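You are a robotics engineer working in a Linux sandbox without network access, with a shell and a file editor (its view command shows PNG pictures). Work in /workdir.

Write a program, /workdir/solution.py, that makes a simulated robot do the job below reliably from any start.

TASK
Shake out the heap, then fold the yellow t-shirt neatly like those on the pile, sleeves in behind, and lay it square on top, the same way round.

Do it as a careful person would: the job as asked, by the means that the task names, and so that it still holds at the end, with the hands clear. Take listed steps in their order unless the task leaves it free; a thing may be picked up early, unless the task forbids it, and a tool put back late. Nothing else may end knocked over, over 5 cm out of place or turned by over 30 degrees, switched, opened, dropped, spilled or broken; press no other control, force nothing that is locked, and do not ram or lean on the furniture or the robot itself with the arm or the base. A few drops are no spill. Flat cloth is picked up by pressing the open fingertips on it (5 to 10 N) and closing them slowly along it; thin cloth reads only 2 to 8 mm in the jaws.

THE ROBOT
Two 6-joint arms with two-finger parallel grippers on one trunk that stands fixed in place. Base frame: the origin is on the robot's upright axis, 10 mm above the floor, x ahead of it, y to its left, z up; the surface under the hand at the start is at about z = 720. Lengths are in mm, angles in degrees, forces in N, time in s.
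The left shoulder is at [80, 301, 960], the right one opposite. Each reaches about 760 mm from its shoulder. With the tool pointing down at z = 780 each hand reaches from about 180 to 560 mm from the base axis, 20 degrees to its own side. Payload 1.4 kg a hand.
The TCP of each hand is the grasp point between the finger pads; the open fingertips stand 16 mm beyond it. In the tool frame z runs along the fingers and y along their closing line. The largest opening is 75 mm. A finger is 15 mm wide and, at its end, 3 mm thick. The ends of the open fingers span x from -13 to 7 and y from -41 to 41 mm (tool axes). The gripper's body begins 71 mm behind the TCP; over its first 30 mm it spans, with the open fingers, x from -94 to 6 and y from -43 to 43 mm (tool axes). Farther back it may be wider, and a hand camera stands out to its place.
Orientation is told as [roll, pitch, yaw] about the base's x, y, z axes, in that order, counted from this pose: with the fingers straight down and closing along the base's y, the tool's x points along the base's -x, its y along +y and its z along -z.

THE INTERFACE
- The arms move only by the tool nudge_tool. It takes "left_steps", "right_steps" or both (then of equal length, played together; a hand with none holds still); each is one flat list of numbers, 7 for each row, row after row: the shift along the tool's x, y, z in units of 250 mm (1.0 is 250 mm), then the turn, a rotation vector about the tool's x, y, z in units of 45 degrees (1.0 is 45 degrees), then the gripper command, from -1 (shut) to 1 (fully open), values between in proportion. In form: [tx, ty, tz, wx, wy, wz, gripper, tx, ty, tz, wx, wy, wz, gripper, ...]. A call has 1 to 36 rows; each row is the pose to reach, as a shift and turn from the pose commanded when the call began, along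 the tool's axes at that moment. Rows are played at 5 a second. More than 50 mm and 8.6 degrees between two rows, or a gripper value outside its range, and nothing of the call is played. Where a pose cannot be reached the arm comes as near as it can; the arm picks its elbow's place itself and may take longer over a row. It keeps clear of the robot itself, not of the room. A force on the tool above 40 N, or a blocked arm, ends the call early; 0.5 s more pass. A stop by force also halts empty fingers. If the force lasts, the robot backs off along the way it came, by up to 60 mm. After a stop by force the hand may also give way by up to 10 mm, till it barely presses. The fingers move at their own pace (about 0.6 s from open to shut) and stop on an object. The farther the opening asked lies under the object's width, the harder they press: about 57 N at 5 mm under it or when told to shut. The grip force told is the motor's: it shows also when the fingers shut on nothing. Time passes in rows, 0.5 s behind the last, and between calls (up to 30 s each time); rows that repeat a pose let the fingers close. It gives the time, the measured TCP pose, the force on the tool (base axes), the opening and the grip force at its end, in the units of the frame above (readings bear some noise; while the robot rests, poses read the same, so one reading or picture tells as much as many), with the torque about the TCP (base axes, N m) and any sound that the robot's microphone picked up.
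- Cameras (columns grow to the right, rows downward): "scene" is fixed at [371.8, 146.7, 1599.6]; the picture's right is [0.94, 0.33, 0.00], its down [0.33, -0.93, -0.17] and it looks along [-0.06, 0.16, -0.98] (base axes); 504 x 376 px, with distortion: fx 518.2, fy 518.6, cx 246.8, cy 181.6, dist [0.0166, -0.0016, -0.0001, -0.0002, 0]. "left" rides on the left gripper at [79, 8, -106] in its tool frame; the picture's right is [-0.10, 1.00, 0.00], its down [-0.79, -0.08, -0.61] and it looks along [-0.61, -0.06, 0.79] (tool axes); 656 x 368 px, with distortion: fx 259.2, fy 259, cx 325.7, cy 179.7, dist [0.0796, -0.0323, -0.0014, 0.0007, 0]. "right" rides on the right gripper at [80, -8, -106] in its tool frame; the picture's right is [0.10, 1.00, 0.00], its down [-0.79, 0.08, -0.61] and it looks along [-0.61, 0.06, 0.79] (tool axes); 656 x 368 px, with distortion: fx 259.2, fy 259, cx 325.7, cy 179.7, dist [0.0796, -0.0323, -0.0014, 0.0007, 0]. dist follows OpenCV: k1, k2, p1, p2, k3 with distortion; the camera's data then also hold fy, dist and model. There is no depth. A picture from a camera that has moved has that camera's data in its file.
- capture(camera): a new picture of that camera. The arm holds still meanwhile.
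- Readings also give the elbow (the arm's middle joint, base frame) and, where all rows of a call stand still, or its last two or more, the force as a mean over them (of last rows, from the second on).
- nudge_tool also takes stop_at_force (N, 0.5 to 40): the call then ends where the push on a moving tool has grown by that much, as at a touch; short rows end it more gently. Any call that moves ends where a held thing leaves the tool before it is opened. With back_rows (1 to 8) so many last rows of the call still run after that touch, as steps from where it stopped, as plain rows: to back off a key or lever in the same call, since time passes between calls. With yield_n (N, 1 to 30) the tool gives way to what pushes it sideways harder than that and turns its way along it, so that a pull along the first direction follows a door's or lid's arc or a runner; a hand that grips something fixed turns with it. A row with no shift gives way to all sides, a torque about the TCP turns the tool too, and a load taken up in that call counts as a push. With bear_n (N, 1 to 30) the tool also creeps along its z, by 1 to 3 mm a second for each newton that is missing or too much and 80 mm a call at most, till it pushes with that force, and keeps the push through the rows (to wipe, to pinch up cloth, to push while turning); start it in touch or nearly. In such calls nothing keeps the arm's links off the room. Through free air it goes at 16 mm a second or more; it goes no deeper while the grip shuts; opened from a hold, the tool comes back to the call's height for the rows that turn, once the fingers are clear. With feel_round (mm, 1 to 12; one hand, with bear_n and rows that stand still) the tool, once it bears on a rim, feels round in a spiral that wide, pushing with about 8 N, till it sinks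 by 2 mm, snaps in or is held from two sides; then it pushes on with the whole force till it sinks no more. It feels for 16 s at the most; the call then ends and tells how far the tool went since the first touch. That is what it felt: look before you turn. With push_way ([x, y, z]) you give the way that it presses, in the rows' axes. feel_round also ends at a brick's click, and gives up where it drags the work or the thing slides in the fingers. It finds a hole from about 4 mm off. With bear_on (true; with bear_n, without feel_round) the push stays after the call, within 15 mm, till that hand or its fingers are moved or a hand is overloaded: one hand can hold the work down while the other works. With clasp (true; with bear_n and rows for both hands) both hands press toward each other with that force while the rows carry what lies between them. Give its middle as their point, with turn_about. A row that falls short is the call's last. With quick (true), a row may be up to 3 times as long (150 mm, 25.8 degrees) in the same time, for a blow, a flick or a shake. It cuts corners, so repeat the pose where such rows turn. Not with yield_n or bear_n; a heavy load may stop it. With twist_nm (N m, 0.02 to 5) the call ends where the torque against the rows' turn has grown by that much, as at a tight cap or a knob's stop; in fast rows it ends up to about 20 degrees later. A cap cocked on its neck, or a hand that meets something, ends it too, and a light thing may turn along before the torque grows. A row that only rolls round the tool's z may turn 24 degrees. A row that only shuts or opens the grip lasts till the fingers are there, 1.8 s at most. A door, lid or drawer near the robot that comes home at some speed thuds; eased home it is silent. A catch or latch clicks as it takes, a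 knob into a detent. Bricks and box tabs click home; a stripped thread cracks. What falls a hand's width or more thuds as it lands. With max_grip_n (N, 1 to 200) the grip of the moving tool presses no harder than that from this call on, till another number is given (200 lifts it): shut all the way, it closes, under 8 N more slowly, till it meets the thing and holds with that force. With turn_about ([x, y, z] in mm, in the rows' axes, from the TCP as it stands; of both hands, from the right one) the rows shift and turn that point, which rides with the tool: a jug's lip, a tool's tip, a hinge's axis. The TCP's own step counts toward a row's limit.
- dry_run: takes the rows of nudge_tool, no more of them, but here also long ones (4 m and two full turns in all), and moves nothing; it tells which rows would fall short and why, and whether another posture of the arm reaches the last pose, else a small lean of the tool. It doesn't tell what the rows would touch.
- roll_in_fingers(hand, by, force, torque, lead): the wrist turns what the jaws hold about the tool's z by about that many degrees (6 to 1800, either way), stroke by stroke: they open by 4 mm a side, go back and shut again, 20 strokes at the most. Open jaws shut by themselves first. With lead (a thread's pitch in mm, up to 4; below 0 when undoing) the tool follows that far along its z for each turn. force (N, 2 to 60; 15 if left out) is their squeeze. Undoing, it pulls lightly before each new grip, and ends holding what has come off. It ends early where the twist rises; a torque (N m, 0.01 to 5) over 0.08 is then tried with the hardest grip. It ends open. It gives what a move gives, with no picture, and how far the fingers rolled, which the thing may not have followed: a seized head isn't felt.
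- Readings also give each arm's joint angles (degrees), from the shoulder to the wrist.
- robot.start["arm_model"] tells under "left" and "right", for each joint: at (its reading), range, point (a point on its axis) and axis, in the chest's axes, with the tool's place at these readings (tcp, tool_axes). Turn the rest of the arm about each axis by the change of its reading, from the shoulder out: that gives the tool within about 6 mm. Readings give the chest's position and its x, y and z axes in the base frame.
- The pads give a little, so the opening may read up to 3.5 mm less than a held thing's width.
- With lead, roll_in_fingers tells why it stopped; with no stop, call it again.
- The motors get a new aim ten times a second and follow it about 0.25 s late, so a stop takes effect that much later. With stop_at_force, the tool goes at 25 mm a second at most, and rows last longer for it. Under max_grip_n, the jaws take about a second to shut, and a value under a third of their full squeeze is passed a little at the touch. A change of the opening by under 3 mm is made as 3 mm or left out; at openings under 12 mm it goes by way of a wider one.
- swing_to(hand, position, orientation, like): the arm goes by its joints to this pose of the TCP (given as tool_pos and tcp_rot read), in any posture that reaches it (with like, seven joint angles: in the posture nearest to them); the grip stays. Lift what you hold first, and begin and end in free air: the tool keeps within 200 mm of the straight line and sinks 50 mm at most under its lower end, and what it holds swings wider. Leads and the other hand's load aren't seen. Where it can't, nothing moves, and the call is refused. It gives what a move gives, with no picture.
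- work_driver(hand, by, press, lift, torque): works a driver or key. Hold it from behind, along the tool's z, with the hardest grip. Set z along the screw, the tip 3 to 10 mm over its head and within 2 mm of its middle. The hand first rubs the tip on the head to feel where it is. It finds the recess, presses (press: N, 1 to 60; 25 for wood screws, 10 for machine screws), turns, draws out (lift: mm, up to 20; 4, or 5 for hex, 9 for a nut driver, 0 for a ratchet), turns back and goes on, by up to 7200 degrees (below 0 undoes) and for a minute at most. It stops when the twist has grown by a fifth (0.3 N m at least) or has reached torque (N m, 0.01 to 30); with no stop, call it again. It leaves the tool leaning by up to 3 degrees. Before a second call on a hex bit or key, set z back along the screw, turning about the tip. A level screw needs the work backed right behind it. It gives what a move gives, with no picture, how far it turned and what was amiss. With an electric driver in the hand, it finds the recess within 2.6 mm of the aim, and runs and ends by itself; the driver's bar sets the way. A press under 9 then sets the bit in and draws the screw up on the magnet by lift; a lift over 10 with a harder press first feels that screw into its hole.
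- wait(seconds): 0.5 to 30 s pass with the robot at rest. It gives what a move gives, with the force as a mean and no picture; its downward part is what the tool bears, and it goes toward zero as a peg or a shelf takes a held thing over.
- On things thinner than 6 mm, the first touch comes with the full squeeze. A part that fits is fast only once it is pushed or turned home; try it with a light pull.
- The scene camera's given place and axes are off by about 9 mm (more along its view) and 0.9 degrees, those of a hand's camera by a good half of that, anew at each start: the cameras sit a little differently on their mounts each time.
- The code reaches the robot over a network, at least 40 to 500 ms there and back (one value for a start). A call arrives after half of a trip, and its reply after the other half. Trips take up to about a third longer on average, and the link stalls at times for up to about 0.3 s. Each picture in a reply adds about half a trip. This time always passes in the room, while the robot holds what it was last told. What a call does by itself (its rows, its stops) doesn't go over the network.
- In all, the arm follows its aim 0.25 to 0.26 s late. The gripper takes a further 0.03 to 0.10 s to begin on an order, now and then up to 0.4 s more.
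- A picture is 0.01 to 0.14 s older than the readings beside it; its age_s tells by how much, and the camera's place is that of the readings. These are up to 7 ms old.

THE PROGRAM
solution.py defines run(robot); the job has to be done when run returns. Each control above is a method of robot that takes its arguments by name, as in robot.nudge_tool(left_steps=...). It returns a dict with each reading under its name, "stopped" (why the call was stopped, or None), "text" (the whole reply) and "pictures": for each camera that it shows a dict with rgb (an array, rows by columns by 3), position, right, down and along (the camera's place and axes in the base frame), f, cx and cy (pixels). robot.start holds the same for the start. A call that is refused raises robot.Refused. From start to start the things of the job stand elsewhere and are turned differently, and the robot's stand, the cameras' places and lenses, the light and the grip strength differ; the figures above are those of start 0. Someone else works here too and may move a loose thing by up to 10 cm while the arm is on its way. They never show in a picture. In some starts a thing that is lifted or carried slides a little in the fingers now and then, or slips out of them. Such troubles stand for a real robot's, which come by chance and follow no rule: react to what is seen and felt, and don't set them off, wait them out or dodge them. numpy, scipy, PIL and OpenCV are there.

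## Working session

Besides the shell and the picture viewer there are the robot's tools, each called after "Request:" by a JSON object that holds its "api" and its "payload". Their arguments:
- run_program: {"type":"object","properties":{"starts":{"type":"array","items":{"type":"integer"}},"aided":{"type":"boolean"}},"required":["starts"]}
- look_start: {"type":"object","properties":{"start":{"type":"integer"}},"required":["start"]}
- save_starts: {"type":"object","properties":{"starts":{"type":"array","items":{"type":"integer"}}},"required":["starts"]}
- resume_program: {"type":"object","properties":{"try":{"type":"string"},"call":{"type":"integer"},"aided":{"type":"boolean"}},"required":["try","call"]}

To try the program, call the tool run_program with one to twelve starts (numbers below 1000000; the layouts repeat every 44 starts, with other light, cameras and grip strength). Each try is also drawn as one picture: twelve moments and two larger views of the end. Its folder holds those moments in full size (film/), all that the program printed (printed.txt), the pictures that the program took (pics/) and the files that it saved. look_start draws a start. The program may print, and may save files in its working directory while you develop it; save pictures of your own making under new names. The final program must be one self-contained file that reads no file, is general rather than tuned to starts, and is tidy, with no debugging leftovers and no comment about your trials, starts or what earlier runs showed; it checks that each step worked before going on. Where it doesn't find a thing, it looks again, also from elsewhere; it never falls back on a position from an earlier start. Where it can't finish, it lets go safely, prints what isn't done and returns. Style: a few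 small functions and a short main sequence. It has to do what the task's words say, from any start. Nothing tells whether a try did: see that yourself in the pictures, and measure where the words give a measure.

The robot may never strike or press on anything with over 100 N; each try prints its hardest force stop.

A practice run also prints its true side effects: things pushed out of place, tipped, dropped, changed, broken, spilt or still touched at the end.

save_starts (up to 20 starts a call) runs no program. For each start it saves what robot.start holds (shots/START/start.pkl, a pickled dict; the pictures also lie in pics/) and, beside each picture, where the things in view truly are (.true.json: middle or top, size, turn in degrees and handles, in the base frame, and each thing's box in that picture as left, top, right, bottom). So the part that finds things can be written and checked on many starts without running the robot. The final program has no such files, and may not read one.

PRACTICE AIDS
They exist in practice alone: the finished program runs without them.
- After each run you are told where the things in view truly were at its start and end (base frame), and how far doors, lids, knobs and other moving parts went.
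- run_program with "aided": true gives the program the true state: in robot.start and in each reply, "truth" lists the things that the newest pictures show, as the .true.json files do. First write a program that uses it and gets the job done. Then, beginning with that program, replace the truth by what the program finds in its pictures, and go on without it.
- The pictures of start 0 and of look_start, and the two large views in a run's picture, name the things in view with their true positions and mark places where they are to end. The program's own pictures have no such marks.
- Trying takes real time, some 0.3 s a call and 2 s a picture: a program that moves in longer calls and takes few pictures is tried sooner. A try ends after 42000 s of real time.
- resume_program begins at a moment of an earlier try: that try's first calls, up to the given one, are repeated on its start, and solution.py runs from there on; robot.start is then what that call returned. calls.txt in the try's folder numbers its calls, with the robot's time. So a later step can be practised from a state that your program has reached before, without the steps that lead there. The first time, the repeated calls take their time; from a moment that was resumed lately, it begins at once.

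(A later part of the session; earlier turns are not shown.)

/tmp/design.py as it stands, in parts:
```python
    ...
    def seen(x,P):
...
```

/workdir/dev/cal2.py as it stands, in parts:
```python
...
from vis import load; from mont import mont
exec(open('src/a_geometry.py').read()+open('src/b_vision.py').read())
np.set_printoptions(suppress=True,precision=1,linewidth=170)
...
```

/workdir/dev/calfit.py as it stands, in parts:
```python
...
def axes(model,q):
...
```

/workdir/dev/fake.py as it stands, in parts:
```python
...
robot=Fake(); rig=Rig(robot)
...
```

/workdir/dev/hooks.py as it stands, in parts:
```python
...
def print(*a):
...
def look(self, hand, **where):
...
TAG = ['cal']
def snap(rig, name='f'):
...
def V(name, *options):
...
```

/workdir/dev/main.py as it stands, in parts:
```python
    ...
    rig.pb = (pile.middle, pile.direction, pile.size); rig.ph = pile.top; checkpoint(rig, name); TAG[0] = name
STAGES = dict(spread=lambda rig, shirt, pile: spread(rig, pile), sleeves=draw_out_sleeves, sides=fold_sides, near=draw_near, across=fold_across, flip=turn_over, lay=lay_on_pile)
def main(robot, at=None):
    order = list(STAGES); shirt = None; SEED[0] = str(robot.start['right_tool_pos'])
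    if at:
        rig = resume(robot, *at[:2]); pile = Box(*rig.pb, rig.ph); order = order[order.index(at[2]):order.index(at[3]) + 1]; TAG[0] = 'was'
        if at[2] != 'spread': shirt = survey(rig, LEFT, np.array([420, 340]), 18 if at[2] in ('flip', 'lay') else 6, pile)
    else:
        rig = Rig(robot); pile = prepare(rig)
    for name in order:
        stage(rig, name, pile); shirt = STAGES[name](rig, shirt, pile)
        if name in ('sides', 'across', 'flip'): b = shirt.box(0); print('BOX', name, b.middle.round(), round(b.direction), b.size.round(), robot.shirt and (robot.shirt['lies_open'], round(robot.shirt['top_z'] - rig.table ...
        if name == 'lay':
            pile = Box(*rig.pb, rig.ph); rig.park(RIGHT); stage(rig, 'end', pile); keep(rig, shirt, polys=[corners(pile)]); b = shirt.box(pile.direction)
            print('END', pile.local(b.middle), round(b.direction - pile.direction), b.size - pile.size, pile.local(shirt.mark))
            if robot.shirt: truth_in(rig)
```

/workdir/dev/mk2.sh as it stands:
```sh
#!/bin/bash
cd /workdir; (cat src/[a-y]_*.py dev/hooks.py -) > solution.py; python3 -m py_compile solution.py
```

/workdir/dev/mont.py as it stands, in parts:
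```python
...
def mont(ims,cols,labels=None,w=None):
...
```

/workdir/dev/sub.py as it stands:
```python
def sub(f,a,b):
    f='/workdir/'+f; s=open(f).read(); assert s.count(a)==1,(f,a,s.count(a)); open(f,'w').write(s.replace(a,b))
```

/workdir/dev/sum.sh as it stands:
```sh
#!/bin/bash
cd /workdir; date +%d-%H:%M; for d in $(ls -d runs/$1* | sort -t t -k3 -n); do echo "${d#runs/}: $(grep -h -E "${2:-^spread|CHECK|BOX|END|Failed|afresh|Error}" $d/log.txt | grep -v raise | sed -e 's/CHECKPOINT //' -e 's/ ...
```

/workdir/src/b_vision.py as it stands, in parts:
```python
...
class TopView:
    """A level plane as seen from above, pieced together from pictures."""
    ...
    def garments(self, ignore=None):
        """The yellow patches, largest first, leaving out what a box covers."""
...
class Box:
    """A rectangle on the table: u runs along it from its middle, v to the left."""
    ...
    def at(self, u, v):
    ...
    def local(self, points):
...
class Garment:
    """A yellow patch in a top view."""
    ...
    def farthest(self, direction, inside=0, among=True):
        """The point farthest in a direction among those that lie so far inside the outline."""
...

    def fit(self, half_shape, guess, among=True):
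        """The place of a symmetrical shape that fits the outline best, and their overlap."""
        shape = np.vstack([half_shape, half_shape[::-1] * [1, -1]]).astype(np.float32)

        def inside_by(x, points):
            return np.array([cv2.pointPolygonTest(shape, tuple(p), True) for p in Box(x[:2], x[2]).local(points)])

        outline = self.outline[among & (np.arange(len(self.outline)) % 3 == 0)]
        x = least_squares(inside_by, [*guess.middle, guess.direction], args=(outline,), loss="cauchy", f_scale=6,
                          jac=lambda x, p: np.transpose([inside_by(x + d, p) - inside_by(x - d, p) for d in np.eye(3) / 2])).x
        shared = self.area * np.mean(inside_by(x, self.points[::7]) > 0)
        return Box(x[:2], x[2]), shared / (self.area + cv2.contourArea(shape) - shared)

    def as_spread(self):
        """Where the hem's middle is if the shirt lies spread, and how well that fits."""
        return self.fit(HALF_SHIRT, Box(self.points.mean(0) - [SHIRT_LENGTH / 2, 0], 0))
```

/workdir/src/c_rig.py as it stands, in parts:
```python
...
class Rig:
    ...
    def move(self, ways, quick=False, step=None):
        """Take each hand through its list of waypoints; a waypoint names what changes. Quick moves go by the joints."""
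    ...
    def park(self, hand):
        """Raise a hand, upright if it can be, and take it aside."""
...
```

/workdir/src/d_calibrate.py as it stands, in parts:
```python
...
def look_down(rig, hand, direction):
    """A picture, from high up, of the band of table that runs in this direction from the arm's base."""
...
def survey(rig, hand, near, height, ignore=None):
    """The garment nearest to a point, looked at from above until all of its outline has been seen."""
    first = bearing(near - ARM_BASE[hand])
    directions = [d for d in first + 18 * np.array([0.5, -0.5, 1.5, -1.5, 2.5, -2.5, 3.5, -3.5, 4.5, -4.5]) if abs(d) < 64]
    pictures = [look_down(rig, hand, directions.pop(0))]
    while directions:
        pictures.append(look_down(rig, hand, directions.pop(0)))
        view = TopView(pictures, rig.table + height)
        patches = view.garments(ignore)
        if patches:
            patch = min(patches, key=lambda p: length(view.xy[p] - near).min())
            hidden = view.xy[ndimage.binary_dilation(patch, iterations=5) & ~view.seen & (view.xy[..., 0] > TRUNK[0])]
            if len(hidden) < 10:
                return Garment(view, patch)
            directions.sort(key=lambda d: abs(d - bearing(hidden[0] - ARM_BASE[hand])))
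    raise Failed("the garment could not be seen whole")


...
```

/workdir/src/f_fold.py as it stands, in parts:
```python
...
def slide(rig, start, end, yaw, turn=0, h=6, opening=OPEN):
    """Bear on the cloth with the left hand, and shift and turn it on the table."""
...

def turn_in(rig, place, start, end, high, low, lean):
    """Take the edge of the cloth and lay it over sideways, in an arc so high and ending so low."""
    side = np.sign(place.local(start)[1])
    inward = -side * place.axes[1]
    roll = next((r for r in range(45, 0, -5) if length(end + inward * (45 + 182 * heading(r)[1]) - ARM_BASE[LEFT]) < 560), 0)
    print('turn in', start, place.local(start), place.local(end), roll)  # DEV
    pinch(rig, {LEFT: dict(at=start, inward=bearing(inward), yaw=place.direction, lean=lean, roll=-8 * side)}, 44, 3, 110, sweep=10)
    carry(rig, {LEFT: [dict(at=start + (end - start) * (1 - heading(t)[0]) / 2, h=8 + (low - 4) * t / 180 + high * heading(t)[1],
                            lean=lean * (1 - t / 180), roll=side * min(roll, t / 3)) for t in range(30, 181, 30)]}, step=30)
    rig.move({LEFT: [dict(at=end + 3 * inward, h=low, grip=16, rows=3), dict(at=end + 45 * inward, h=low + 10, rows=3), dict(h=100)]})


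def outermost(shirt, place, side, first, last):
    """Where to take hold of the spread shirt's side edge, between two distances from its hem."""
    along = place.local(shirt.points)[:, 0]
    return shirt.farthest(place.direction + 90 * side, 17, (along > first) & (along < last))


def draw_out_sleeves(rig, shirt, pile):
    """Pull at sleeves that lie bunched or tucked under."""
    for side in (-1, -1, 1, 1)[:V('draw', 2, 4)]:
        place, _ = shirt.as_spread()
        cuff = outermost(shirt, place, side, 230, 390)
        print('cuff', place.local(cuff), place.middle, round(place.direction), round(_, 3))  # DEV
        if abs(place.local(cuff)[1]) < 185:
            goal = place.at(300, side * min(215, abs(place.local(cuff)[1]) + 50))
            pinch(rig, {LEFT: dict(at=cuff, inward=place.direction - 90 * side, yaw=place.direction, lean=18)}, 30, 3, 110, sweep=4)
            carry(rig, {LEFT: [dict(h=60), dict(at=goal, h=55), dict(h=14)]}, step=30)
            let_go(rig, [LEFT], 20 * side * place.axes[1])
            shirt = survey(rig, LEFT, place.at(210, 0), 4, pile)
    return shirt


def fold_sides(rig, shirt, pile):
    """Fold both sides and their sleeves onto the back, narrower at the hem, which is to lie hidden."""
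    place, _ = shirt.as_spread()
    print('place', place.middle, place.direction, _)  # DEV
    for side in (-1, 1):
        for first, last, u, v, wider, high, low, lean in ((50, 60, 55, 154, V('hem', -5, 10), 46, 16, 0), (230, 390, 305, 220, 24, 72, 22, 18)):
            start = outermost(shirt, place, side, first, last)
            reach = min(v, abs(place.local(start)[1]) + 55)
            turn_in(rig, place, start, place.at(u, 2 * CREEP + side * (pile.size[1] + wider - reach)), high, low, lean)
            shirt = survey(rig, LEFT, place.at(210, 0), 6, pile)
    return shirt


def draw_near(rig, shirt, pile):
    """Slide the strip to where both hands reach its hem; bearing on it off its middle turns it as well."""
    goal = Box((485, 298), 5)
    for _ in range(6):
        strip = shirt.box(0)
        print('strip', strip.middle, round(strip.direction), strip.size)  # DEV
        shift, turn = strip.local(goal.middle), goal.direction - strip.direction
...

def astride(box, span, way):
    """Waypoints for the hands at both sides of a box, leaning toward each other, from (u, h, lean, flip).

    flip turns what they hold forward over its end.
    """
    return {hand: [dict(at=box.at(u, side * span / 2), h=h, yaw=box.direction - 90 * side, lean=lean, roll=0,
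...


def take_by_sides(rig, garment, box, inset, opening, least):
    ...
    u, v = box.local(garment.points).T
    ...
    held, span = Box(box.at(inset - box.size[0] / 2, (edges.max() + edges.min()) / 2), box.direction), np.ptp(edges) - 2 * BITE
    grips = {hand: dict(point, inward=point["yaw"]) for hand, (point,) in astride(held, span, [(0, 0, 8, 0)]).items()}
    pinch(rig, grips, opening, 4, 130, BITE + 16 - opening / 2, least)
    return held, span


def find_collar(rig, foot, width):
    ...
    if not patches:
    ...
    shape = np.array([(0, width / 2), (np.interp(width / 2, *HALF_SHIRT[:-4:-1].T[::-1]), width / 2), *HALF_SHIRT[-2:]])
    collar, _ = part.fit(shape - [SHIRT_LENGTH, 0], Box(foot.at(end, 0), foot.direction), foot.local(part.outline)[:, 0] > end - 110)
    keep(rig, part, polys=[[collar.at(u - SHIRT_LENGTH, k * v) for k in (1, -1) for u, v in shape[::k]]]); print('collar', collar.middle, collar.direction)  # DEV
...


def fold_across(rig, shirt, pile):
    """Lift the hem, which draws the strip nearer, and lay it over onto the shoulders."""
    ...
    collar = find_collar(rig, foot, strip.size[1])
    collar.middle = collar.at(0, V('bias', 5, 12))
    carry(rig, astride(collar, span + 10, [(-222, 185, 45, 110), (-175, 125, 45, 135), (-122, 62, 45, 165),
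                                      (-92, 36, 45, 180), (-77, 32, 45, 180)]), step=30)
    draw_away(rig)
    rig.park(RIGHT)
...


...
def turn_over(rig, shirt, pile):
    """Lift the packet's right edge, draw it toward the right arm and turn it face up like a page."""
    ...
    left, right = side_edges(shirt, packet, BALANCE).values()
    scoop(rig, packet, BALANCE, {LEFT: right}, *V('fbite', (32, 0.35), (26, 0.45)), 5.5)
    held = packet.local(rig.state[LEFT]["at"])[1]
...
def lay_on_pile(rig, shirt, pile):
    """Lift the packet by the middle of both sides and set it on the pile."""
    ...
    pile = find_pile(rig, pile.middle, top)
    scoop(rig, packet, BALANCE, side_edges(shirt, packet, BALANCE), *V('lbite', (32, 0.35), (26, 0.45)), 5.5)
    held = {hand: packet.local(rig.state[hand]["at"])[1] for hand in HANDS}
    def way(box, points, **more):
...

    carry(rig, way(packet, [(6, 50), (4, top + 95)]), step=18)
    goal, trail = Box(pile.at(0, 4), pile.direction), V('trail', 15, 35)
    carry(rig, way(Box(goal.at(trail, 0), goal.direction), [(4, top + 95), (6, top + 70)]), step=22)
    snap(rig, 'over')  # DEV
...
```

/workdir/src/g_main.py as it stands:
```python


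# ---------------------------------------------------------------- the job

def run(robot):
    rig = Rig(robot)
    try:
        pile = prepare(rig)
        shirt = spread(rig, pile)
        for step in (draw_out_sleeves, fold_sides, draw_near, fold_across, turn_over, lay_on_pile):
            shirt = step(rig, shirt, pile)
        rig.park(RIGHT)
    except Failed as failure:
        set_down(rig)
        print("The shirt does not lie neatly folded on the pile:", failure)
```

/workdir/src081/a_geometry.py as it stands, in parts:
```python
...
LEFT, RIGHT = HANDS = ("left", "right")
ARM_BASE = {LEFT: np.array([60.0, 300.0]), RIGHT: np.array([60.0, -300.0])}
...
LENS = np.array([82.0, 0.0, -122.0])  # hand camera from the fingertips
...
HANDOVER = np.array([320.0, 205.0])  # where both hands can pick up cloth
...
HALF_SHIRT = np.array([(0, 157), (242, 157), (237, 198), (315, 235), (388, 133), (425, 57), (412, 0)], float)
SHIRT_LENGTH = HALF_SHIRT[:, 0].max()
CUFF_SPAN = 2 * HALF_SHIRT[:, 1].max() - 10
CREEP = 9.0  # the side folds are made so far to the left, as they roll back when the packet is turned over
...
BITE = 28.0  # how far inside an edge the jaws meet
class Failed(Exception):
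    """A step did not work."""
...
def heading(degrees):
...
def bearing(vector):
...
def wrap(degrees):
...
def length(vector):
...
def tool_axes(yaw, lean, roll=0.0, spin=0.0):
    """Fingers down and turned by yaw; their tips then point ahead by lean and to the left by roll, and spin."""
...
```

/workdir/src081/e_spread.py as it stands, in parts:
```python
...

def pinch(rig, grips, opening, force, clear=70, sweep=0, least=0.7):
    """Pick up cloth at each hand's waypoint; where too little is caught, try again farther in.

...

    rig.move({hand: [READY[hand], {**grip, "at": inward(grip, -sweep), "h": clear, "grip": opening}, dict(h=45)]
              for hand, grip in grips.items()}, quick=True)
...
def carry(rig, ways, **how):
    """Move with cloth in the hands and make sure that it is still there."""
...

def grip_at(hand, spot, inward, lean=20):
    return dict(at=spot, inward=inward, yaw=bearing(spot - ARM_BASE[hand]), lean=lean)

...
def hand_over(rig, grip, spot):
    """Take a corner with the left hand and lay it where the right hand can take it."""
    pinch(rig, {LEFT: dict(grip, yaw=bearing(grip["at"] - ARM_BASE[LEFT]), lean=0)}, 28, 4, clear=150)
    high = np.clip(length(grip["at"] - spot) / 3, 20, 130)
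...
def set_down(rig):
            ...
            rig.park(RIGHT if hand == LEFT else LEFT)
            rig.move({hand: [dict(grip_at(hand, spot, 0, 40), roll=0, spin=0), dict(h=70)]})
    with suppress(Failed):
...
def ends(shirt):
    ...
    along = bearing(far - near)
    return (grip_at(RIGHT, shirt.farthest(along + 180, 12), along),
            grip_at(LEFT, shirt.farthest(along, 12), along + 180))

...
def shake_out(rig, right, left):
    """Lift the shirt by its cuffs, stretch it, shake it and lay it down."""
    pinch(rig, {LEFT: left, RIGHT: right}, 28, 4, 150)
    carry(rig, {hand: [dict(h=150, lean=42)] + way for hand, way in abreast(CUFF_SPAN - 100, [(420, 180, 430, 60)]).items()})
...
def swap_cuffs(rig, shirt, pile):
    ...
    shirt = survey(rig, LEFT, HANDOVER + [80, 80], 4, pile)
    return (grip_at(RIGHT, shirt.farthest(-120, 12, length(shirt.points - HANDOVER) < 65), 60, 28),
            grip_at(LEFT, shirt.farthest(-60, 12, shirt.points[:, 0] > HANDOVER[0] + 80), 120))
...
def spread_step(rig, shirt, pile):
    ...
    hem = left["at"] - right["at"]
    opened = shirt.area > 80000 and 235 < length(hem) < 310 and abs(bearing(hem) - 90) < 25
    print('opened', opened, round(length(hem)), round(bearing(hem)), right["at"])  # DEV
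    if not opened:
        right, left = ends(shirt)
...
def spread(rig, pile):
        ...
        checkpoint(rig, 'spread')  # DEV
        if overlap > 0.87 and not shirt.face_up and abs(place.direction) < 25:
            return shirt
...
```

```bash
cd /workdir && python3 - <<'E'
import sys,re; sys.path.insert(0,'dev')
from sub import sub
F='src/f_fold.py'; s=open(F).read()
a=s.index('def turn_in'); b=s.index('def astride')
s=s[:a]+'''def outermost(shirt, place, side, first, last):
    """Where to take hold of the spread shirt's side edge, between two distances from its hem."""
    along = place.local(shirt.points)[:, 0]
    return shirt.farthest(place.direction + 90 * side, 17, (along > first) & (along < last))


def unroll_sleeve(rig, shirt, pile):
    """If the right sleeve lies curled, drag the shirt by the left one so that it trails out flat."""
    place, overlap = shirt.as_spread()
    print('cuff', place.local(outermost(shirt, place, -1, 230, 390)))  # DEV
    if overlap > 0.9 and place.local(outermost(shirt, place, -1, 230, 390))[1] < -210:
        return shirt
    cuff = shirt.farthest(place.direction + 70, 26)
    slide(rig, cuff, cuff + [-15, 100], bearing(cuff - ARM_BASE[LEFT]), 14, h=1, opening=20)
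    return survey(rig, LEFT, place.at(210, 60), 4, pile)


def turn_in(rig, place, start, end, high, low, lean, roll):
    """Take the edge of the cloth and lay it over sideways, in an arc so high and ending so low."""
    side = np.sign(place.local(start)[1])
    inward = -side * place.axes[1]
    roll = next((r for r in range(roll, 0, -5) if length(end + inward * (40 + 182 * heading(r)[1]) - ARM_BASE[LEFT]) < 560), 0)
    print('turn in', start, place.local(start), place.local(end), roll)  # DEV
    pinch(rig, {LEFT: dict(at=start, h=110, inward=bearing(inward), yaw=place.direction, lean=lean, roll=-8 * side)}, 44, 3, 10, 1.4)
    carry(rig, {LEFT: [dict(at=start + (end - start) * (1 - heading(t)[0]) / 2, h=8 + (low - 4) * t / 180 + high * heading(t)[1],
                            lean=lean * (1 - t / 180), roll=side * min(roll, t / 3)) for t in range(30, 181, 30)]}, step=30)
    rig.move({LEFT: [dict(at=end + 3 * inward, h=low, grip=16, rows=3), dict(at=end + 40 * inward, h=low + 12, rows=3), dict(h=110)]})


def fold_side(rig, shirt, pile, side):
    """Fold a side and its sleeve onto the back, narrower at the hem, which is to lie hidden."""
    place, _ = shirt.as_spread(half_folded=side > 0)
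    print('place', place.middle, place.direction, _)  # DEV
    for band, u, v, wider, arc in (((50, 60), 55, 154, V('hem', -20, -10), (50, 16, 0, 45)), ((230, 390), 305, 220, 14, (75, 22, 18, 15))):
        start = outermost(shirt, place, side, *band)
        reach = min(v, abs(place.local(start)[1]) + 55)
        turn_in(rig, place, start, place.at(u, 2 * CREEP + side * (pile.size[1] + wider - reach)), *arc)
        shirt = survey(rig, LEFT, place.at(210, 0), 6, pile)
    return shirt


def draw_near(rig, shirt, pile):
    """Slide the half folded shirt, one end after the other, to where both hands reach it."""
    goal, pull = Box((268, 272), 5), -45
    for _ in range(6):
        place, _ = shirt.as_spread(half_folded=True)
        aside = {u: goal.local(place.at(u, pull))[1] - pull for u in (315, 110)}
        print('near', place.middle, round(place.direction), round(_, 3))  # DEV
        u = max(aside, key=lambda u: abs(aside[u]))
        if abs(aside[u]) < 18:
            return shirt
        start, pivot = place.at(u, pull), place.at(212 - 2 * (u - 212), 20)
        end = goal.at(u if u > 212 else goal.local(start)[0], pull - 6 * np.sign(aside[u]))
        slide(rig, start, end, place.direction + 90, wrap(bearing(end - pivot) - bearing(start - pivot)), h=3)
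        shirt = survey(rig, LEFT, end, 6, pile)
    raise Failed("the shirt could not be drawn near")


'''+s[b:]
open(F,'w').write(s)
sub(F,'''astride(held, span, [(0, 0, 8, 0)]).items()}
    pinch(rig, grips, opening, 4, 130, BITE''','''astride(held, span, [(0, 130, 8, 0)]).items()}
    pinch(rig, grips, opening, 4, BITE''')
sub(F,'''    collar.middle = collar.at(0, V('bias', 5, 12))
    carry(rig, astride(collar, span + 10, [(-222, 185, 45, 110), (-175, 125, 45, 135), (-122, 62, 45, 165),
                                      (-92, 36, 45, 180), (-77, 32, 45, 180)]), step=30)
''','''    collar.middle = collar.at(0, 12)
    carry(rig, astride(collar, span - V('slack', 0, 25), [(-232, 175, 45, 110), (-188, 120, 45, 135), (-145, 70, 45, 160)]), step=30)
    carry(rig, astride(collar, span + 6, [(-110, 36, 45, 180), (-95, 28, 45, 180)]), step=30)
    snap(rig, 'laid')  # DEV
''')
sub(F,"V('fbite', (32, 0.35), (26, 0.45))","V('fbite', (40, 0.25), (38, 0.12))")
sub(F,"*V('lbite', (32, 0.35), (26, 0.45))","34, 0.3")
sub(F,'''    carry(rig, way(packet, [(6, 50), (4, top + 95)]), step=18)
    goal, trail = Box(pile.at(0, 4), pile.direction), V('trail', 15, 35)
    carry(rig, way(Box(goal.at(trail, 0), goal.direction), [(4, top + 95), (6, top + 70)]), step=22)''','''    out = V('sag', 4, -16)
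    carry(rig, way(packet, [(out, 50), (out, top + 105)]), step=18)
    goal = Box(pile.at(0, 6), pile.direction)
    carry(rig, way(Box(goal.at(20, 0), goal.direction), [(out, top + 105), (out, top + 70)]), step=22)''')
S='src/e_spread.py'
sub(S,'force, clear=70, sweep=0','force, sweep=0')
sub(S,'''"""Pick up cloth at each hand's waypoint;''','''"""Pick up cloth under each hand's waypoint;''')
sub(S,''' "h": clear, "grip"''',''' "grip"''')
sub(S,'''def grip_at(hand, spot, inward, lean=20):
    return dict(at=spot, inward=inward,''','''def grip_at(hand, spot, inward, lean=20, h=80):
    return dict(at=spot, h=h, inward=inward,''')
sub(S,'lean=0)}, 28, 4, clear=150)','lean=0, h=150)}, 28, 4)')
sub(S,'dict(grip_at(hand, spot, 0, 40), roll=0','dict(grip_at(hand, spot, 0, 40, rig.state[hand]["h"]), roll=0')
sub(S,'''12), along),
            grip_at(LEFT, shirt.farthest(along, 12), along + 180))''','''12), along, h=150),
            grip_at(LEFT, shirt.farthest(along, 12), along + 180, h=150))''')
sub(S,'28, 4, 150)','28, 4)')
sub(S,'shirt.farthest(-120, 12, length(shirt.points - HANDOVER) < 65), 60, 28)','shirt.farthest(-110, 12, length(shirt.points - HANDOVER) < 75), 60, 32)')
sub(S,'''    opened = shirt.area > 80000 and 235 < length(hem) < 310 and abs(bearing(hem) - 90) < 25
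    print('opened', opened, round(length(hem)), round(bearing(hem)), right["at"])  # DEV
''','''    blunt = max(length(shirt.farthest(bearing(hem) + corner - 20) - shirt.farthest(bearing(hem) + corner + 20)) for corner in (45, 135))
    opened = shirt.area > 80000 and 235 < length(hem) < 310 and abs(bearing(hem) - 90) < 25
    print('opened', opened, round(length(hem)), round(bearing(hem)), right["at"], round(blunt))  # DEV
''')
B='src/b_vision.py'
sub(B,'''    def fit(self, half_shape, guess, among=True):
        """The place of a symmetrical shape that fits the outline best, and their overlap."""
        shape = np.vstack([half_shape, half_shape[::-1] * [1, -1]]).astype(np.float32)
''','''    def fit(self, left_half, right_half, guess, among=True):
        """The place where a shape fits the outline best, and their overlap."""
        shape = np.vstack([left_half, right_half[::-1] * [1, -1]]).astype(np.float32)
''')
sub(B,'''    def as_spread(self):''','''    def as_spread(self, half_folded=False):''')
sub(B,'''        return self.fit(HALF_SHIRT, Box(self.points.mean(0) - [SHIRT_LENGTH / 2, 0], 0))''','''        return self.fit(HALF_SHIRT, HALF_STRIP if half_folded else HALF_SHIRT, Box(self.points.mean(0) - [SHIRT_LENGTH / 2, 0], 0))''')
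sub(F,'part.fit(shape - [SHIRT_LENGTH, 0], Box','part.fit(*[shape - [SHIRT_LENGTH, 0]] * 2, Box')
sub('src/a_geometry.py','''SHIRT_LENGTH =''','''HALF_STRIP = np.array([(0, 66), (410, 84), (425, 57), (412, 0)], float)  # the same once that side is folded in
SHIRT_LENGTH =''')
sub('dev/main.py','sleeves=draw_out_sleeves, sides=fold_sides, near=draw_near,','sleeves=unroll_sleeve, right=lambda *a: fold_side(*a, -1), near=draw_near, sides=lambda *a: fold_side(*a, 1),')
sub('src/g_main.py','''        for step in (draw_out_sleeves, fold_sides, draw_near, fold_across, turn_over, lay_on_pile):
            shirt = step(rig, shirt, pile)
''','''        shirt = unroll_sleeve(rig, shirt, pile)
        shirt = fold_side(rig, shirt, pile, -1)
        shirt = draw_near(rig, shirt, pile)
        shirt = fold_side(rig, shirt, pile, 1)
        shirt = fold_across(rig, shirt, pile)
        shirt = turn_over(rig, shirt, pile)
        lay_on_pile(rig, shirt, pile)
''')
sub('src/d_calibrate.py','''    directions = [d for d in first + 18 * np.array([0.5, -0.5, 1.5, -1.5, 2.5, -2.5, 3.5, -3.5, 4.5, -4.5]) if abs(d) < 64]
''','''    directions = sorted(set(np.clip(first + 18 * np.arange(-4.5, 5), -64, 64)), key=lambda d: abs(d - first))
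''')
sub('src/d_calibrate.py','''            if len(hidden) < 10:
                return Garment(view, patch)
            directions.sort(key=lambda d: abs(d - bearing(hidden[0] - ARM_BASE[hand])))''','''            wanted = [d for d in map(bearing, hidden - ARM_BASE[hand]) if abs(d) < 70]
            if len(wanted) < 10:
                return Garment(view, patch)
            directions.sort(key=lambda d: abs(d - wanted[0]))''')
E
cat dev/src.py; python3 - <<'E'
exec(open('/workdir/dev/src.py').read())
import glob
def load(f):
    t=pickle.load(open(f,'rb')); v=TopView.__new__(TopView); v.low,v.cell,v.rgb,v.seen=t['low'],t['cell'],t['rgb'].astype('f'),t['seen']
    v.xy=v.low+v.cell*np.stack(np.indices(v.seen.shape),-1); return Garment(v,t['patch']),t
for d in sorted(glob.glob('runs/08[12]*')):
    o=''
    for f in sorted(glob.glob(d+'/*_spread.top')):
        g,t=load(f)
        if g.area>80000:
            hem=g.farthest(135,20)-g.farthest(-135,20); o+=f" {g.area/1000:.0f}:"+str([round(length(g.farthest(bearing(hem)+c-20)-g.farthest(bearing(hem)+c+20))) for c in (45,135)])
    fs=sorted(glob.glob(d+'/*_sides.top'))
    if fs:
        p0,_=g.as_spread(); g,t=load(fs[1]); p,ov=g.as_spread(True); u,v=p.local(g.points).T
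        o+=f" | {p0.local(p.middle).round()} {p.direction-p0.direction:.0f} {ov:.2f} R "+str([round(v[abs(u-k)<6].min()) for k in (30,150,250,370)])+f" L {v[abs(u-100)<6].max():.0f}"
    print(d[5:],o)
for s in (0,19):
    P=[pickle.load(open(f,'rb')) for f in sorted(glob.glob(f'runs/082_start{s}/*lay_right.pkl'))[-7:]]
    v=TopView(P,P[0]['zt']+62); p=v.garments()[0]; h=v.xy[ndimage.binary_dilation(p,iterations=5)&~v.seen&(v.xy[...,0]>197)]; print(len(h),h.min(0),h.max(0),[round(bearing(q-ARM_BASE[RIGHT])) for q in h[::len(h)//5]])
E
```

```text
import glob,pickle,json,sys
sys.path.insert(0,'/workdir/dev')
from mont import mont
exec(''.join(open(f).read() for f in sorted(glob.glob('/workdir/src/[a-y]_*.py'))))
np.set_printoptions(suppress=True,precision=1,linewidth=200)
def pk(pat): return [pickle.load(open(f,'rb')) for f in sorted(glob.glob('/workdir/runs/'+pat+'.pkl'))]
def truth(s):
    th=[]
    for c in ('scene','left','right'): th+=json.load(open(f'/workdir/shots/{s}/pics/000_{c}.true.json'))['things']
    return max([t for t in th if 'folded' in t['name']],key=lambda t:t['centre'][2]),[t for t in th if t['name']=='yellow t-shirt'][0]
def mounts(s):
    st=pickle.load(open(f'/workdir/shots/{s}/start.pkl','rb')); m={}
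    for a in HANDS:
        R=Rotation.from_euler('xyz',st[a+'_tcp_rot'],degrees=True).as_matrix()@DOWN; p=st['pictures'][a]
        m[a]=R.T@(p['position']-st[a+'_tool_pos'])-TIP,R.T@np.stack([p[k] for k in ('right','down','along')],-1)
    return m
081_start0  103:[6, 6] 136:[6, 6]
081_start1  103:[6, 17] 102:[26, 6] 138:[73, 6] | [-3.  1.] -0 0.91 R [-63, -74, -80, -79] L 159
081_start10  99:[8, 6] 139:[10, 6] | [-6.  3.] -1 0.94 R [-71, -69, -77, -86] L 158
081_start12  99:[6, 10] 133:[24, 6] | [-4.  4.] -1 0.90 R [-66, -72, -73, -85] L 153
081_start13  101:[6, 10] 139:[10, 8] | [-5.  2.] -0 0.95 R [-69, -69, -75, -83] L 155
081_start16  101:[6, 6] 140:[6, 6] | [-6.  4.] -2 0.93 R [-68, -74, -77, -83] L 158
081_start18  102:[8, 6] 141:[10, 6] | [-2.  2.] -0 0.93 R [-67, -75, -75, -82] L 158
081_start2  103:[6, 6] 144:[6, 6] | [-9.  7.] -1 0.92 R [-66, -72, -66, -89] L 155
081_start3  105:[6, 12] 86:[6, 6] 137:[8, 6] | [-4.  8.] -1 0.90 R [-62, -69, -79, -79] L 157
081_start5 
081_start7  103:[6, 8] 140:[10, 16] | [-6.  6.] -2 0.94 R [-68, -75, -66, -87] L 156
081_start9  94:[6, 8] 91:[6, 10] 133:[8, 10] | [-2. -3.] 1 0.88 R [-67, -73, -56, -52] L 159
082_start0  104:[6, 6] 95:[6, 6] 142:[58, 6] | [ -3. -13.] 5 0.90 R [-73, -78, -71, -84] L 166
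082_start10  99:[8, 8] 140:[6, 8] | [-5.  1.] -2 0.92 R [-85, -78, -77, -84] L 161
082_start11  103:[8, 6] 93:[8, 8] 88:[6, 6] 141:[6, 6] | [-6.  0.] -1 0.93 R [-70, -78, -81, -80] L 162
082_start14  100:[6, 6] 147:[6, 8] | [ -7. -14.] -0 0.88 R [-70, -79, -79, -84] L 180
082_start15  107:[8, 6] 100:[271, 6] 122:[27, 6] 121:[6, 6] 94:[8, 6] 87:[6, 240]
082_start17  105:[6, 8] 94:[8, 6] 144:[8, 6] | [-7. -1.] -2 0.91 R [-83, -78, -79, -82] L 165
082_start19  88:[6, 6] 139:[8, 281] | [-4. -9.] 1 0.92 R [-67, -71, -73, -89] L 156
082_start4  106:[6, 6]
082_start5  104:[8, 6] 98:[10, 6] 137:[8, 6] | [-3.  5.] -0 0.92 R [-87, -80, -71, -89] L 157
082_start6  105:[8, 6] 101:[6, 6] 141:[6, 10] | [-2. -5.] 2 0.93 R [-69, -79, -77, -75] L 163
082_start8  106:[8, 6] 101:[6, 8] 100:[6, 8] 139:[6, 6] | [ 0. -1.] -5 0.90 R [-96, -90, -79, -63] L 159
082_start9  102:[6, 6] 101:[6, 6] 141:[6, 8] | [10.  4.] -0 0.90 R [-74, -78, -76, -84] L 175
48 [268.  30.] [292.  52.] [58, 58, 57, 57, 57, 57]
121 [238.  38.] [268.  90.] [62, 64, 61, 63, 62, 61]
```

```bash
cd /workdir && python3 - <<'E'
import sys; sys.path.insert(0,'dev')
from sub import sub
S='src/e_spread.py'
sub(S,"and abs(bearing(hem) - 90) < 25\n","and abs(bearing(hem) - 90) < 25 and (blunt < 40 or shirt.area > 115000)\n")
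sub(S,"overlap > 0.87","overlap > 0.81")
E
python3 dev/fake.py <<'E'
robot.verbose=0
ims=[]
for hand,ds in ((RIGHT,(10,28,46,64)),(RIGHT,(64,)),(RIGHT,(72,)),(RIGHT,(80,)),(LEFT,(-9,9))):
    try: P=[look_down(rig,hand,d) for d in ds]
    except Failed as e: print(e); continue
    rig.park(hand)
    v=TopView(P,rig.table+60,cell=4); im=np.uint8(v.seen*200); im[::25]=90; im[:,20::25]=90; im[:,120]=255
    ims.append(cv2.cvtColor(im[::-1,::-1].copy(),cv2.COLOR_GRAY2BGR))
cv2.imwrite('view/a.png',mont(ims,5,['']*5))
E
```

```text
(no output)
```

View /workdir/view/a.png

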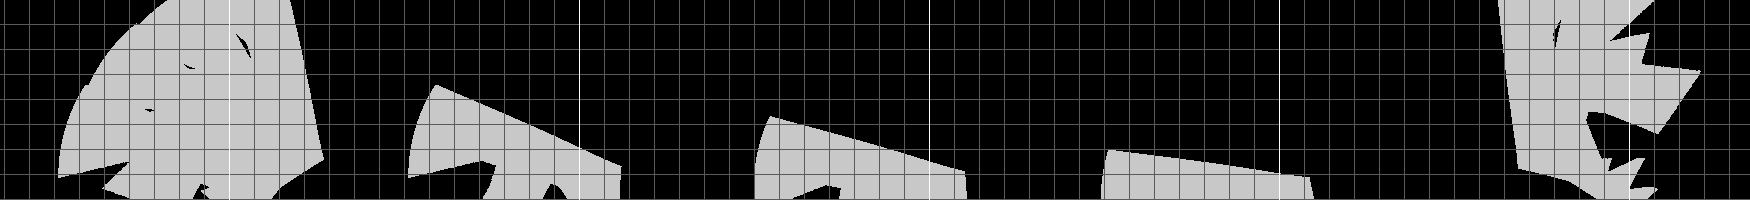

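```bash
cd /workdir && cat >> dev/hooks.py <<'E'
def inspect(rig, hand, near, name):
    side = -1 if hand == LEFT else 1; d = bearing(near - ARM_BASE[hand]); P = []; old = TAG[0]; TAG[0] = 'x'
    turn = dict(yaw=d + 85 * side, lean=-16, roll=-28 * side)
    for r, k in ((380, 4), (320, 7), (260, 4), (350, 14)):
        tip = np.append(ARM_BASE[hand] + r * heading(d - side * k), 400) - tool_axes(**turn) @ LENS
        with suppress(Failed): P.append(rig.look(hand, at=tip[:2], h=tip[2], **turn))
    pickle.dump(dict(P=P, zt=rig.table, near=near, pb=rig.pb, ph=rig.ph), open(f'{rig.robot.n:03d}_{name}.stereo', 'wb')); TAG[0] = old
E
python3 - <<'E'
import sys; sys.path.insert(0,'dev')
from sub import sub
sub('dev/main.py',"        if name == 'lay':\n            pile = Box(*rig.pb, rig.ph);","        if name in ('across', 'flip'): inspect(rig, LEFT, b.middle, name)\n        if name == 'lay':\n            pile = Box(*rig.pb, rig.ph); inspect(rig, RIGHT, pile.middle, 'end');")
E
dev/mk2.sh < dev/main.py
```

```text
(no output)
```

Request:
{"api": "run_program", "payload": {"starts": [0,4,5,6,8,9,12,13,14,15,18,19], "aided": true}}

```text
start 0: the program ran to its end; ended at 307 s after 204 calls; force stops 0; side effects: gift tee is still touched; picture: runs/083_start0/film.png
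truly, at the start (base frame, mm): yellow t-shirt middle [441.0, 305.0, 752.0], its own corners (two of the hem, then the upper outer ends) [[438.0, 384.0, 722.0], [445.0, 312.0, 722.0], [341.0, 258.0, 721.0], [519.0, 358.0, 721.0]], the middle of its top edge [416.0, 222.0, 725.0], 20% lying open; folded yellow t-shirt middle [356.0, -78.0, 752.0], turned -105.0 degrees; folded yellow t-shirt middle [366.0, -79.0, 730.0], turned -108.0 degrees
truly, at the end (base frame, mm): yellow t-shirt middle [463.0, 292.0, 728.0], its own corners (two of the hem, then the upper outer ends) [[260.0, 248.0, 737.0], [245.0, 288.0, 734.0], [564.0, 281.0, 743.0], [543.0, 340.0, 740.0]], the middle of its top edge [658.0, 324.0, 722.0], 51% lying open; folded yellow t-shirt middle [366.0, -79.0, 730.0], turned -108.0 degrees; folded yellow t-shirt middle [356.0, -78.0, 752.0], turned -105.0 degrees
CRASH

start 4: the program ran to its end; ended at 427 s after 230 calls; force stops 0; side effects: none; picture: runs/083_start4/film.png
truly, at the start (base frame, mm): yellow t-shirt middle [438.0, 285.0, 759.0], its own corners (two of the hem, then the upper outer ends) [[433.0, 364.0, 729.0], [442.0, 292.0, 729.0], [340.0, 235.0, 728.0], [514.0, 340.0, 728.0]], the middle of its top edge [416.0, 201.0, 732.0], 20% lying open; folded yellow t-shirt middle [342.0, -133.0, 758.0], turned -87.0 degrees; folded yellow t-shirt middle [353.0, -128.0, 737.0], turned -90.0 degrees
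truly, at the end (base frame, mm): yellow t-shirt middle [479.0, 305.0, 735.0], its own corners (two of the hem, then the upper outer ends) [[280.0, 268.0, 740.0], [274.0, 288.0, 756.0], [562.0, 299.0, 746.0], [563.0, 361.0, 740.0]], the middle of its top edge [668.0, 349.0, 729.0], 51% lying open; folded yellow t-shirt middle [353.0, -128.0, 737.0], turned -90.0 degrees; folded yellow t-shirt middle [342.0, -133.0, 758.0], turned -87.0 degrees
CRASH

start 5: the program ran to its end; ended at 390 s after 277 calls; force stops 0; side effects: none; picture: runs/083_start5/film.png
truly, at the start (base frame, mm): yellow t-shirt middle [407.0, 230.0, 769.0], its own corners (two of the hem, then the upper outer ends) [[403.0, 309.0, 739.0], [412.0, 237.0, 739.0], [309.0, 182.0, 739.0], [484.0, 285.0, 739.0]], the middle of its top edge [384.0, 147.0, 743.0], 20% lying open; folded yellow t-shirt middle [347.0, -103.0, 769.0], turned -89.0 degrees; folded yellow t-shirt middle [357.0, -99.0, 748.0], turned -91.0 degrees
truly, at the end (base frame, mm): yellow t-shirt middle [329.0, -119.0, 798.0], its own corners (two of the hem, then the upper outer ends) [[384.0, -82.0, 791.0], [383.0, -161.0, 799.0], [369.0, -86.0, 803.0], [378.0, -163.0, 816.0]], the middle of its top edge [439.0, -119.0, 781.0], 25% lying open

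start 6: the program ran to its end; ended at 435 s after 274 calls; force stops 0; side effects: none; picture: runs/083_start6/film.png
truly, at the start (base frame, mm): yellow t-shirt middle [460.0, 333.0, 769.0], its own corners (two of the hem, then the upper outer ends) [[453.0, 412.0, 739.0], [464.0, 340.0, 739.0], [363.0, 282.0, 738.0], [535.0, 390.0, 738.0]], the middle of its top edge [439.0, 249.0, 742.0], 20% lying open; folded yellow t-shirt middle [385.0, -64.0, 769.0], turned -95.0 degrees; folded yellow t-shirt middle [395.0, -67.0, 747.0], turned -97.0 degrees
truly, at the end (base frame, mm): yellow t-shirt middle [369.0, -74.0, 798.0], its own corners (two of the hem, then the upper outer ends) [[430.0, -42.0, 789.0], [412.0, -116.0, 802.0], [418.0, -31.0, 789.0], [407.0, -127.0, 813.0]], the middle of its top edge [487.0, -85.0, 782.0], 24% lying open

start 8: the program ran to its end; ended at 306 s after 226 calls; force stops 0; side effects: none; picture: runs/083_start8/film.png
truly, at the start (base frame, mm): yellow t-shirt middle [431.0, 269.0, 753.0], its own corners (two of the hem, then the upper outer ends) [[432.0, 349.0, 723.0], [436.0, 276.0, 722.0], [330.0, 226.0, 722.0], [512.0, 319.0, 722.0]], the middle of its top edge [404.0, 187.0, 726.0], 20% lying open; folded yellow t-shirt middle [322.0, -106.0, 752.0], turned -67.0 degrees; folded yellow t-shirt middle [329.0, -102.0, 731.0], turned -69.0 degrees
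truly, at the end (base frame, mm): yellow t-shirt middle [467.0, 304.0, 729.0], its own corners (two of the hem, then the upper outer ends) [[255.0, 273.0, 727.0], [278.0, 268.0, 743.0], [558.0, 281.0, 747.0], [540.0, 316.0, 736.0]], the middle of its top edge [656.0, 339.0, 725.0], 49% lying open; folded yellow t-shirt middle [329.0, -102.0, 731.0], turned -69.0 degrees; folded yellow t-shirt middle [322.0, -106.0, 752.0], turned -67.0 degrees
CRASH

start 9: the program ran to its end; ended at 287 s after 195 calls; force stops 0; side effects: none; picture: runs/083_start9/film.png
truly, at the start (base frame, mm): yellow t-shirt middle [476.0, 313.0, 764.0], its own corners (two of the hem, then the upper outer ends) [[478.0, 234.0, 733.0], [472.0, 306.0, 733.0], [576.0, 358.0, 733.0], [397.0, 261.0, 733.0]], the middle of its top edge [502.0, 396.0, 737.0], 20% lying open; folded yellow t-shirt middle [403.0, -84.0, 763.0], turned -103.0 degrees; folded yellow t-shirt middle [413.0, -87.0, 742.0], turned -106.0 degrees
truly, at the end (base frame, mm): yellow t-shirt middle [481.0, 295.0, 740.0], its own corners (two of the hem, then the upper outer ends) [[275.0, 258.0, 749.0], [268.0, 271.0, 756.0], [563.0, 283.0, 755.0], [563.0, 344.0, 739.0]], the middle of its top edge [672.0, 329.0, 733.0], 49% lying open; folded yellow t-shirt middle [403.0, -84.0, 763.0], turned -103.0 degrees; folded yellow t-shirt middle [413.0, -87.0, 742.0], turned -106.0 degrees
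CRASH

start 12: the program ran to its end; ended at 279 s after 185 calls; force stops 0; side effects: none; picture: runs/083_start12/film.png
truly, at the start (base frame, mm): yellow t-shirt middle [444.0, 323.0, 752.0], its own corners (two of the hem, then the upper outer ends) [[447.0, 244.0, 722.0], [439.0, 316.0, 722.0], [542.0, 372.0, 722.0], [366.0, 270.0, 722.0]], the middle of its top edge [467.0, 407.0, 725.0], 20% lying open; folded yellow t-shirt middle [362.0, 49.0, 752.0], turned -116.0 degrees; folded yellow t-shirt middle [371.0, 53.0, 730.0], turned -119.0 degrees
truly, at the end (base frame, mm): yellow t-shirt middle [485.0, 299.0, 727.0], its own corners (two of the hem, then the upper outer ends) [[280.0, 250.0, 736.0], [276.0, 267.0, 741.0], [567.0, 304.0, 754.0], [574.0, 363.0, 730.0]], the middle of its top edge [680.0, 338.0, 722.0], 53% lying open; folded yellow t-shirt middle [362.0, 49.0, 752.0], turned -116.0 degrees; folded yellow t-shirt middle [371.0, 53.0, 730.0], turned -119.0 degrees
CRASH

start 13: the program ran to its end; ended at 267 s after 192 calls; force stops 0; side effects: none; picture: runs/083_start13/film.png
truly, at the start (base frame, mm): yellow t-shirt middle [456.0, 337.0, 760.0], its own corners (two of the hem, then the upper outer ends) [[460.0, 258.0, 730.0], [451.0, 330.0, 730.0], [554.0, 386.0, 730.0], [379.0, 283.0, 730.0]], the middle of its top edge [479.0, 421.0, 734.0], 20% lying open; folded yellow t-shirt middle [386.0, 31.0, 760.0], turned -104.0 degrees; folded yellow t-shirt middle [396.0, 30.0, 739.0], turned -107.0 degrees
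truly, at the end (base frame, mm): yellow t-shirt middle [475.0, 292.0, 737.0], its own corners (two of the hem, then the upper outer ends) [[265.0, 257.0, 750.0], [273.0, 299.0, 755.0], [565.0, 286.0, 755.0], [563.0, 355.0, 746.0]], the middle of its top edge [671.0, 318.0, 731.0], 48% lying open; folded yellow t-shirt middle [386.0, 31.0, 760.0], turned -104.0 degrees; folded yellow t-shirt middle [396.0, 30.0, 739.0], turned -107.0 degrees
CRASH

start 14: the program ran to its end; ended at 370 s after 241 calls; force stops 0; side effects: none; picture: runs/083_start14/film.png
truly, at the start (base frame, mm): yellow t-shirt middle [369.0, 302.0, 754.0], its own corners (two of the hem, then the upper outer ends) [[376.0, 223.0, 724.0], [365.0, 295.0, 723.0], [466.0, 354.0, 723.0], [294.0, 245.0, 723.0]], the middle of its top edge [389.0, 387.0, 727.0], 20% lying open; folded yellow t-shirt middle [344.0, -106.0, 753.0], turned -87.0 degrees; folded yellow t-shirt middle [354.0, -102.0, 732.0], turned -90.0 degrees
truly, at the end (base frame, mm): yellow t-shirt middle [331.0, -126.0, 778.0], its own corners (two of the hem, then the upper outer ends) [[387.0, 2.0, 749.0], [392.0, -199.0, 750.0], [379.0, -168.0, 773.0], [367.0, -170.0, 787.0]], the middle of its top edge [417.0, -152.0, 765.0], 28% lying open; folded yellow t-shirt middle [344.0, -106.0, 753.0], turned -87.0 degrees

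start 15: the program ran to its end; ended at 403 s after 273 calls; force stops 0; side effects: none; picture: runs/083_start15/film.png
truly, at the start (base frame, mm): yellow t-shirt middle [413.0, 278.0, 755.0], its own corners (two of the hem, then the upper outer ends) [[410.0, 357.0, 725.0], [418.0, 284.0, 725.0], [314.0, 230.0, 724.0], [491.0, 331.0, 724.0]], the middle of its top edge [389.0, 194.0, 728.0], 20% lying open; folded yellow t-shirt middle [303.0, -72.0, 755.0], turned -107.0 degrees; folded yellow t-shirt middle [313.0, -71.0, 733.0], turned -110.0 degrees
truly, at the end (base frame, mm): yellow t-shirt middle [282.0, -85.0, 783.0], its own corners (two of the hem, then the upper outer ends) [[314.0, -70.0, 778.0], [332.0, -121.0, 787.0], [323.0, -93.0, 783.0], [317.0, -138.0, 772.0]], the middle of its top edge [378.0, -122.0, 766.0], 24% lying open

start 18: the program ran to its end; ended at 237 s after 176 calls; force stops 0; side effects: gift tee is still touched; picture: runs/083_start18/film.png
truly, at the start (base frame, mm): yellow t-shirt middle [384.0, 325.0, 766.0], its own corners (two of the hem, then the upper outer ends) [[394.0, 247.0, 736.0], [380.0, 318.0, 735.0], [478.0, 381.0, 735.0], [311.0, 265.0, 735.0]], the middle of its top edge [400.0, 410.0, 739.0], 20% lying open; folded yellow t-shirt middle [350.0, 23.0, 765.0], turned -109.0 degrees; folded yellow t-shirt middle [358.0, 28.0, 744.0], turned -112.0 degrees; laundry basket middle [659.0, -27.0, 777.0], turned -86.0 degrees
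truly, at the end (base frame, mm): yellow t-shirt middle [478.0, 296.0, 743.0], its own corners (two of the hem, then the upper outer ends) [[274.0, 254.0, 748.0], [262.0, 277.0, 762.0], [574.0, 282.0, 759.0], [570.0, 349.0, 741.0]], the middle of its top edge [668.0, 334.0, 736.0], 48% lying open; folded yellow t-shirt middle [350.0, 23.0, 765.0], turned -109.0 degrees; folded yellow t-shirt middle [358.0, 28.0, 744.0], turned -112.0 degrees; laundry basket middle [659.0, -27.0, 777.0], turned -86.0 degrees
CRASH

start 19: the program ran to its end; ended at 427 s after 245 calls; force stops 0; side effects: none; picture: runs/083_start19/film.png
truly, at the start (base frame, mm): yellow t-shirt middle [468.0, 332.0, 754.0], its own corners (two of the hem, then the upper outer ends) [[472.0, 253.0, 724.0], [464.0, 325.0, 724.0], [567.0, 381.0, 723.0], [391.0, 278.0, 723.0]], the middle of its top edge [492.0, 416.0, 727.0], 20% lying open; folded yellow t-shirt middle [382.0, -12.0, 753.0], turned -74.0 degrees; folded yellow t-shirt middle [391.0, -1.0, 732.0], turned -76.0 degrees
truly, at the end (base frame, mm): yellow t-shirt middle [375.0, -8.0, 781.0], its own corners (two of the hem, then the upper outer ends) [[410.0, 63.0, 775.0], [440.0, -69.0, 769.0], [410.0, 28.0, 770.0], [440.0, -14.0, 783.0]], the middle of its top edge [458.0, 19.0, 765.0], 25% lying open
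```

```bash
cd /workdir && W=80 dev/sum.sh 083 '^cuff|VAR|BOX|Failed|afresh|Error' | sed 's/VAR //g;s/BOX //g'; for s in 0 4 8 9 12 13 18; do grep -B1 Traceback runs/083_start$s/log.txt | head -1 | cut -c1-250| sed 's/approached as far as the arm can//'; done; python3 dev/grid.py 083 spread,sleeves,right,near:0,near,sides 3.2 240 240 12
```

```text
04-12:23
083_start0: cuff [ 324. -223.8];hem -10;sides [462. 293.] 10 [422. 185.] (0.52, 31);Failed: stopped in row 17 (left hand): the arm was blocked (arm near the other a;
083_start4: cuff [ 289.3 -198.4];hem -10;sides [458. 294.] 11 [419. 186.] (0.51, 34);Failed: left hand out of reach, approached as far as the arm can;
083_start5: cuff [ 314.9 -220.4];hem -10;sides [460. 293.] 9 [417. 178.] (0.5, 37);slack 25;across [383. 277.] 4 [243. 186.] (0.32, 47);fbite (38, 0.12);flip [363. 285.] -5 [228. 159.] (0.26, 54);sag 4;
083_start6: cuff [ 306.6 -220.3];hem -20;sides [470. 287.] 10 [419. 163.] (0.47, 52);slack 0;across [355. 294.] 4 [235. 174.] (0.29, 59);fbite (40, 0.25);flip [357. 284.] -7 [216. 162.] (0.24, 67);sag -16;
083_start8: cuff [ 299.2 -187.4];hem -10;sides [465. 294.] 9 [420. 171.] (0.49, 41);Failed: left hand out of reach, approached as far as the arm can;
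083_start9: cuff [ 277.8 -199.9];hem -20;sides [457. 293.] 9 [412. 175.] (0.49, 30);Failed: left hand out of reach, approached as far as the arm can;
083_start12: cuff [ 319.6 -221.1];hem -10;sides [465. 299.] 13 [421. 184.] (0.53, 31);Failed: left hand out of reach, approached as far as the arm can;
083_start13: cuff [ 310.7 -210.2];hem -20;sides [462. 289.] 9 [423. 162.] (0.48, 34);Failed: left hand out of reach, approached as far as the arm can;
083_start14: cuff [ 309.1 -226.8];hem -10;sides [467. 286.] 7 [417. 169.] (0.47, 46);slack 25;across [370. 274.] 2 [235. 201.] (0.32, 34);fbite (40, 0.25);flip [368. 296.] -4 [222. 217.] (0.33, 44);sag 4;
083_start15: cuff [ 308.9 -227.2];hem -20;sides [461. 284.] 8 [424. 158.] (0.46, 37);slack 25;across [370. 254.] 3 [251. 163.] (0.29, 62);fbite (38, 0.12);flip [362. 281.] -8 [240. 151.] (0.25, 55);sag 4;
083_start18: cuff [ 319.9 -219.6];hem -20;sides [457. 291.] 11 [414. 166.] (0.48, 38);Failed: left hand out of reach, approached as far as the arm can;
083_start19: cuff [ 307.9 -226.4];hem -10;sides [462. 291.] 9 [420. 173.] (0.5, 36);slack 25;across [359. 302.] 1 [239. 187.] (0.32, 54);fbite (40, 0.25);flip [357. 285.] -2 [225. 179.] (0.28, 45);sag 4;
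[202 t=306 w=1506] L [266 324   5] l0 e[ 3  1 -7] g3.1 R [287 222  10] l1 e[ 6  4 -3] g3.6 stopped in row 17 (left hand): the arm was blocked (arm near the other arm); the commanded pose is now the measured one
[228 t=426 w=1781] L [259 318  48] l-2 e[-3 10 36] g66.3 R [282 200  49] l2 e[  2 -10  37] g65.0  left hand out of reach, : row 4 (row 4: the arm would meet the other arm; short by 2.0 mm and 6.0 degrees)
[224 t=305 w=1571] L [268 312  60] l-1 e[-5 10 47] g65.0 R [286 203  50] l1 e[ 1 -9 37] g65.0  left hand out of reach, : row 1 (row 1: the arm would meet the other arm; short by 14.0 mm and 3.0 degrees)
[193 t=286 w=1102] L [261 318  33] l-2 e[-6 13 21] g67.5 R [282 201  33] l2 e[  1 -11  21] g66.2  left hand out of reach, : row 6 (row 6: the arm would meet the other arm; short by 1.0 mm and 4.0 degrees)
[183 t=277 w=1236] L [262 329  71] l-0 e[-4 13 21] g66.0 R [291 225  66] l3 e[ 6 -4 14] g64.6  left hand out of reach, : row 12 (row 12: the arm would meet the other arm; short by 27.0 mm and 7.0 degrees)
[190 t=267 w=1140] L [263 320  43] l-1 e[-2 13 31] g66.0 R [281 204  41] l2 e[  1 -10  29] g67.5  left hand out of reach, : row 6 (row 6: the arm would meet the other arm; short by 3.0 mm and 2.0 degrees)
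[174 t=236 w=966] L [261 315  35] l-2 e[-4 13 23] g65.8 R [282 203  29] l1 e[  0 -13  17] g65.8  left hand out of reach, : row 7 (row 7: the arm would meet the other arm; short by 2.0 mm and 7.0 degrees)
```

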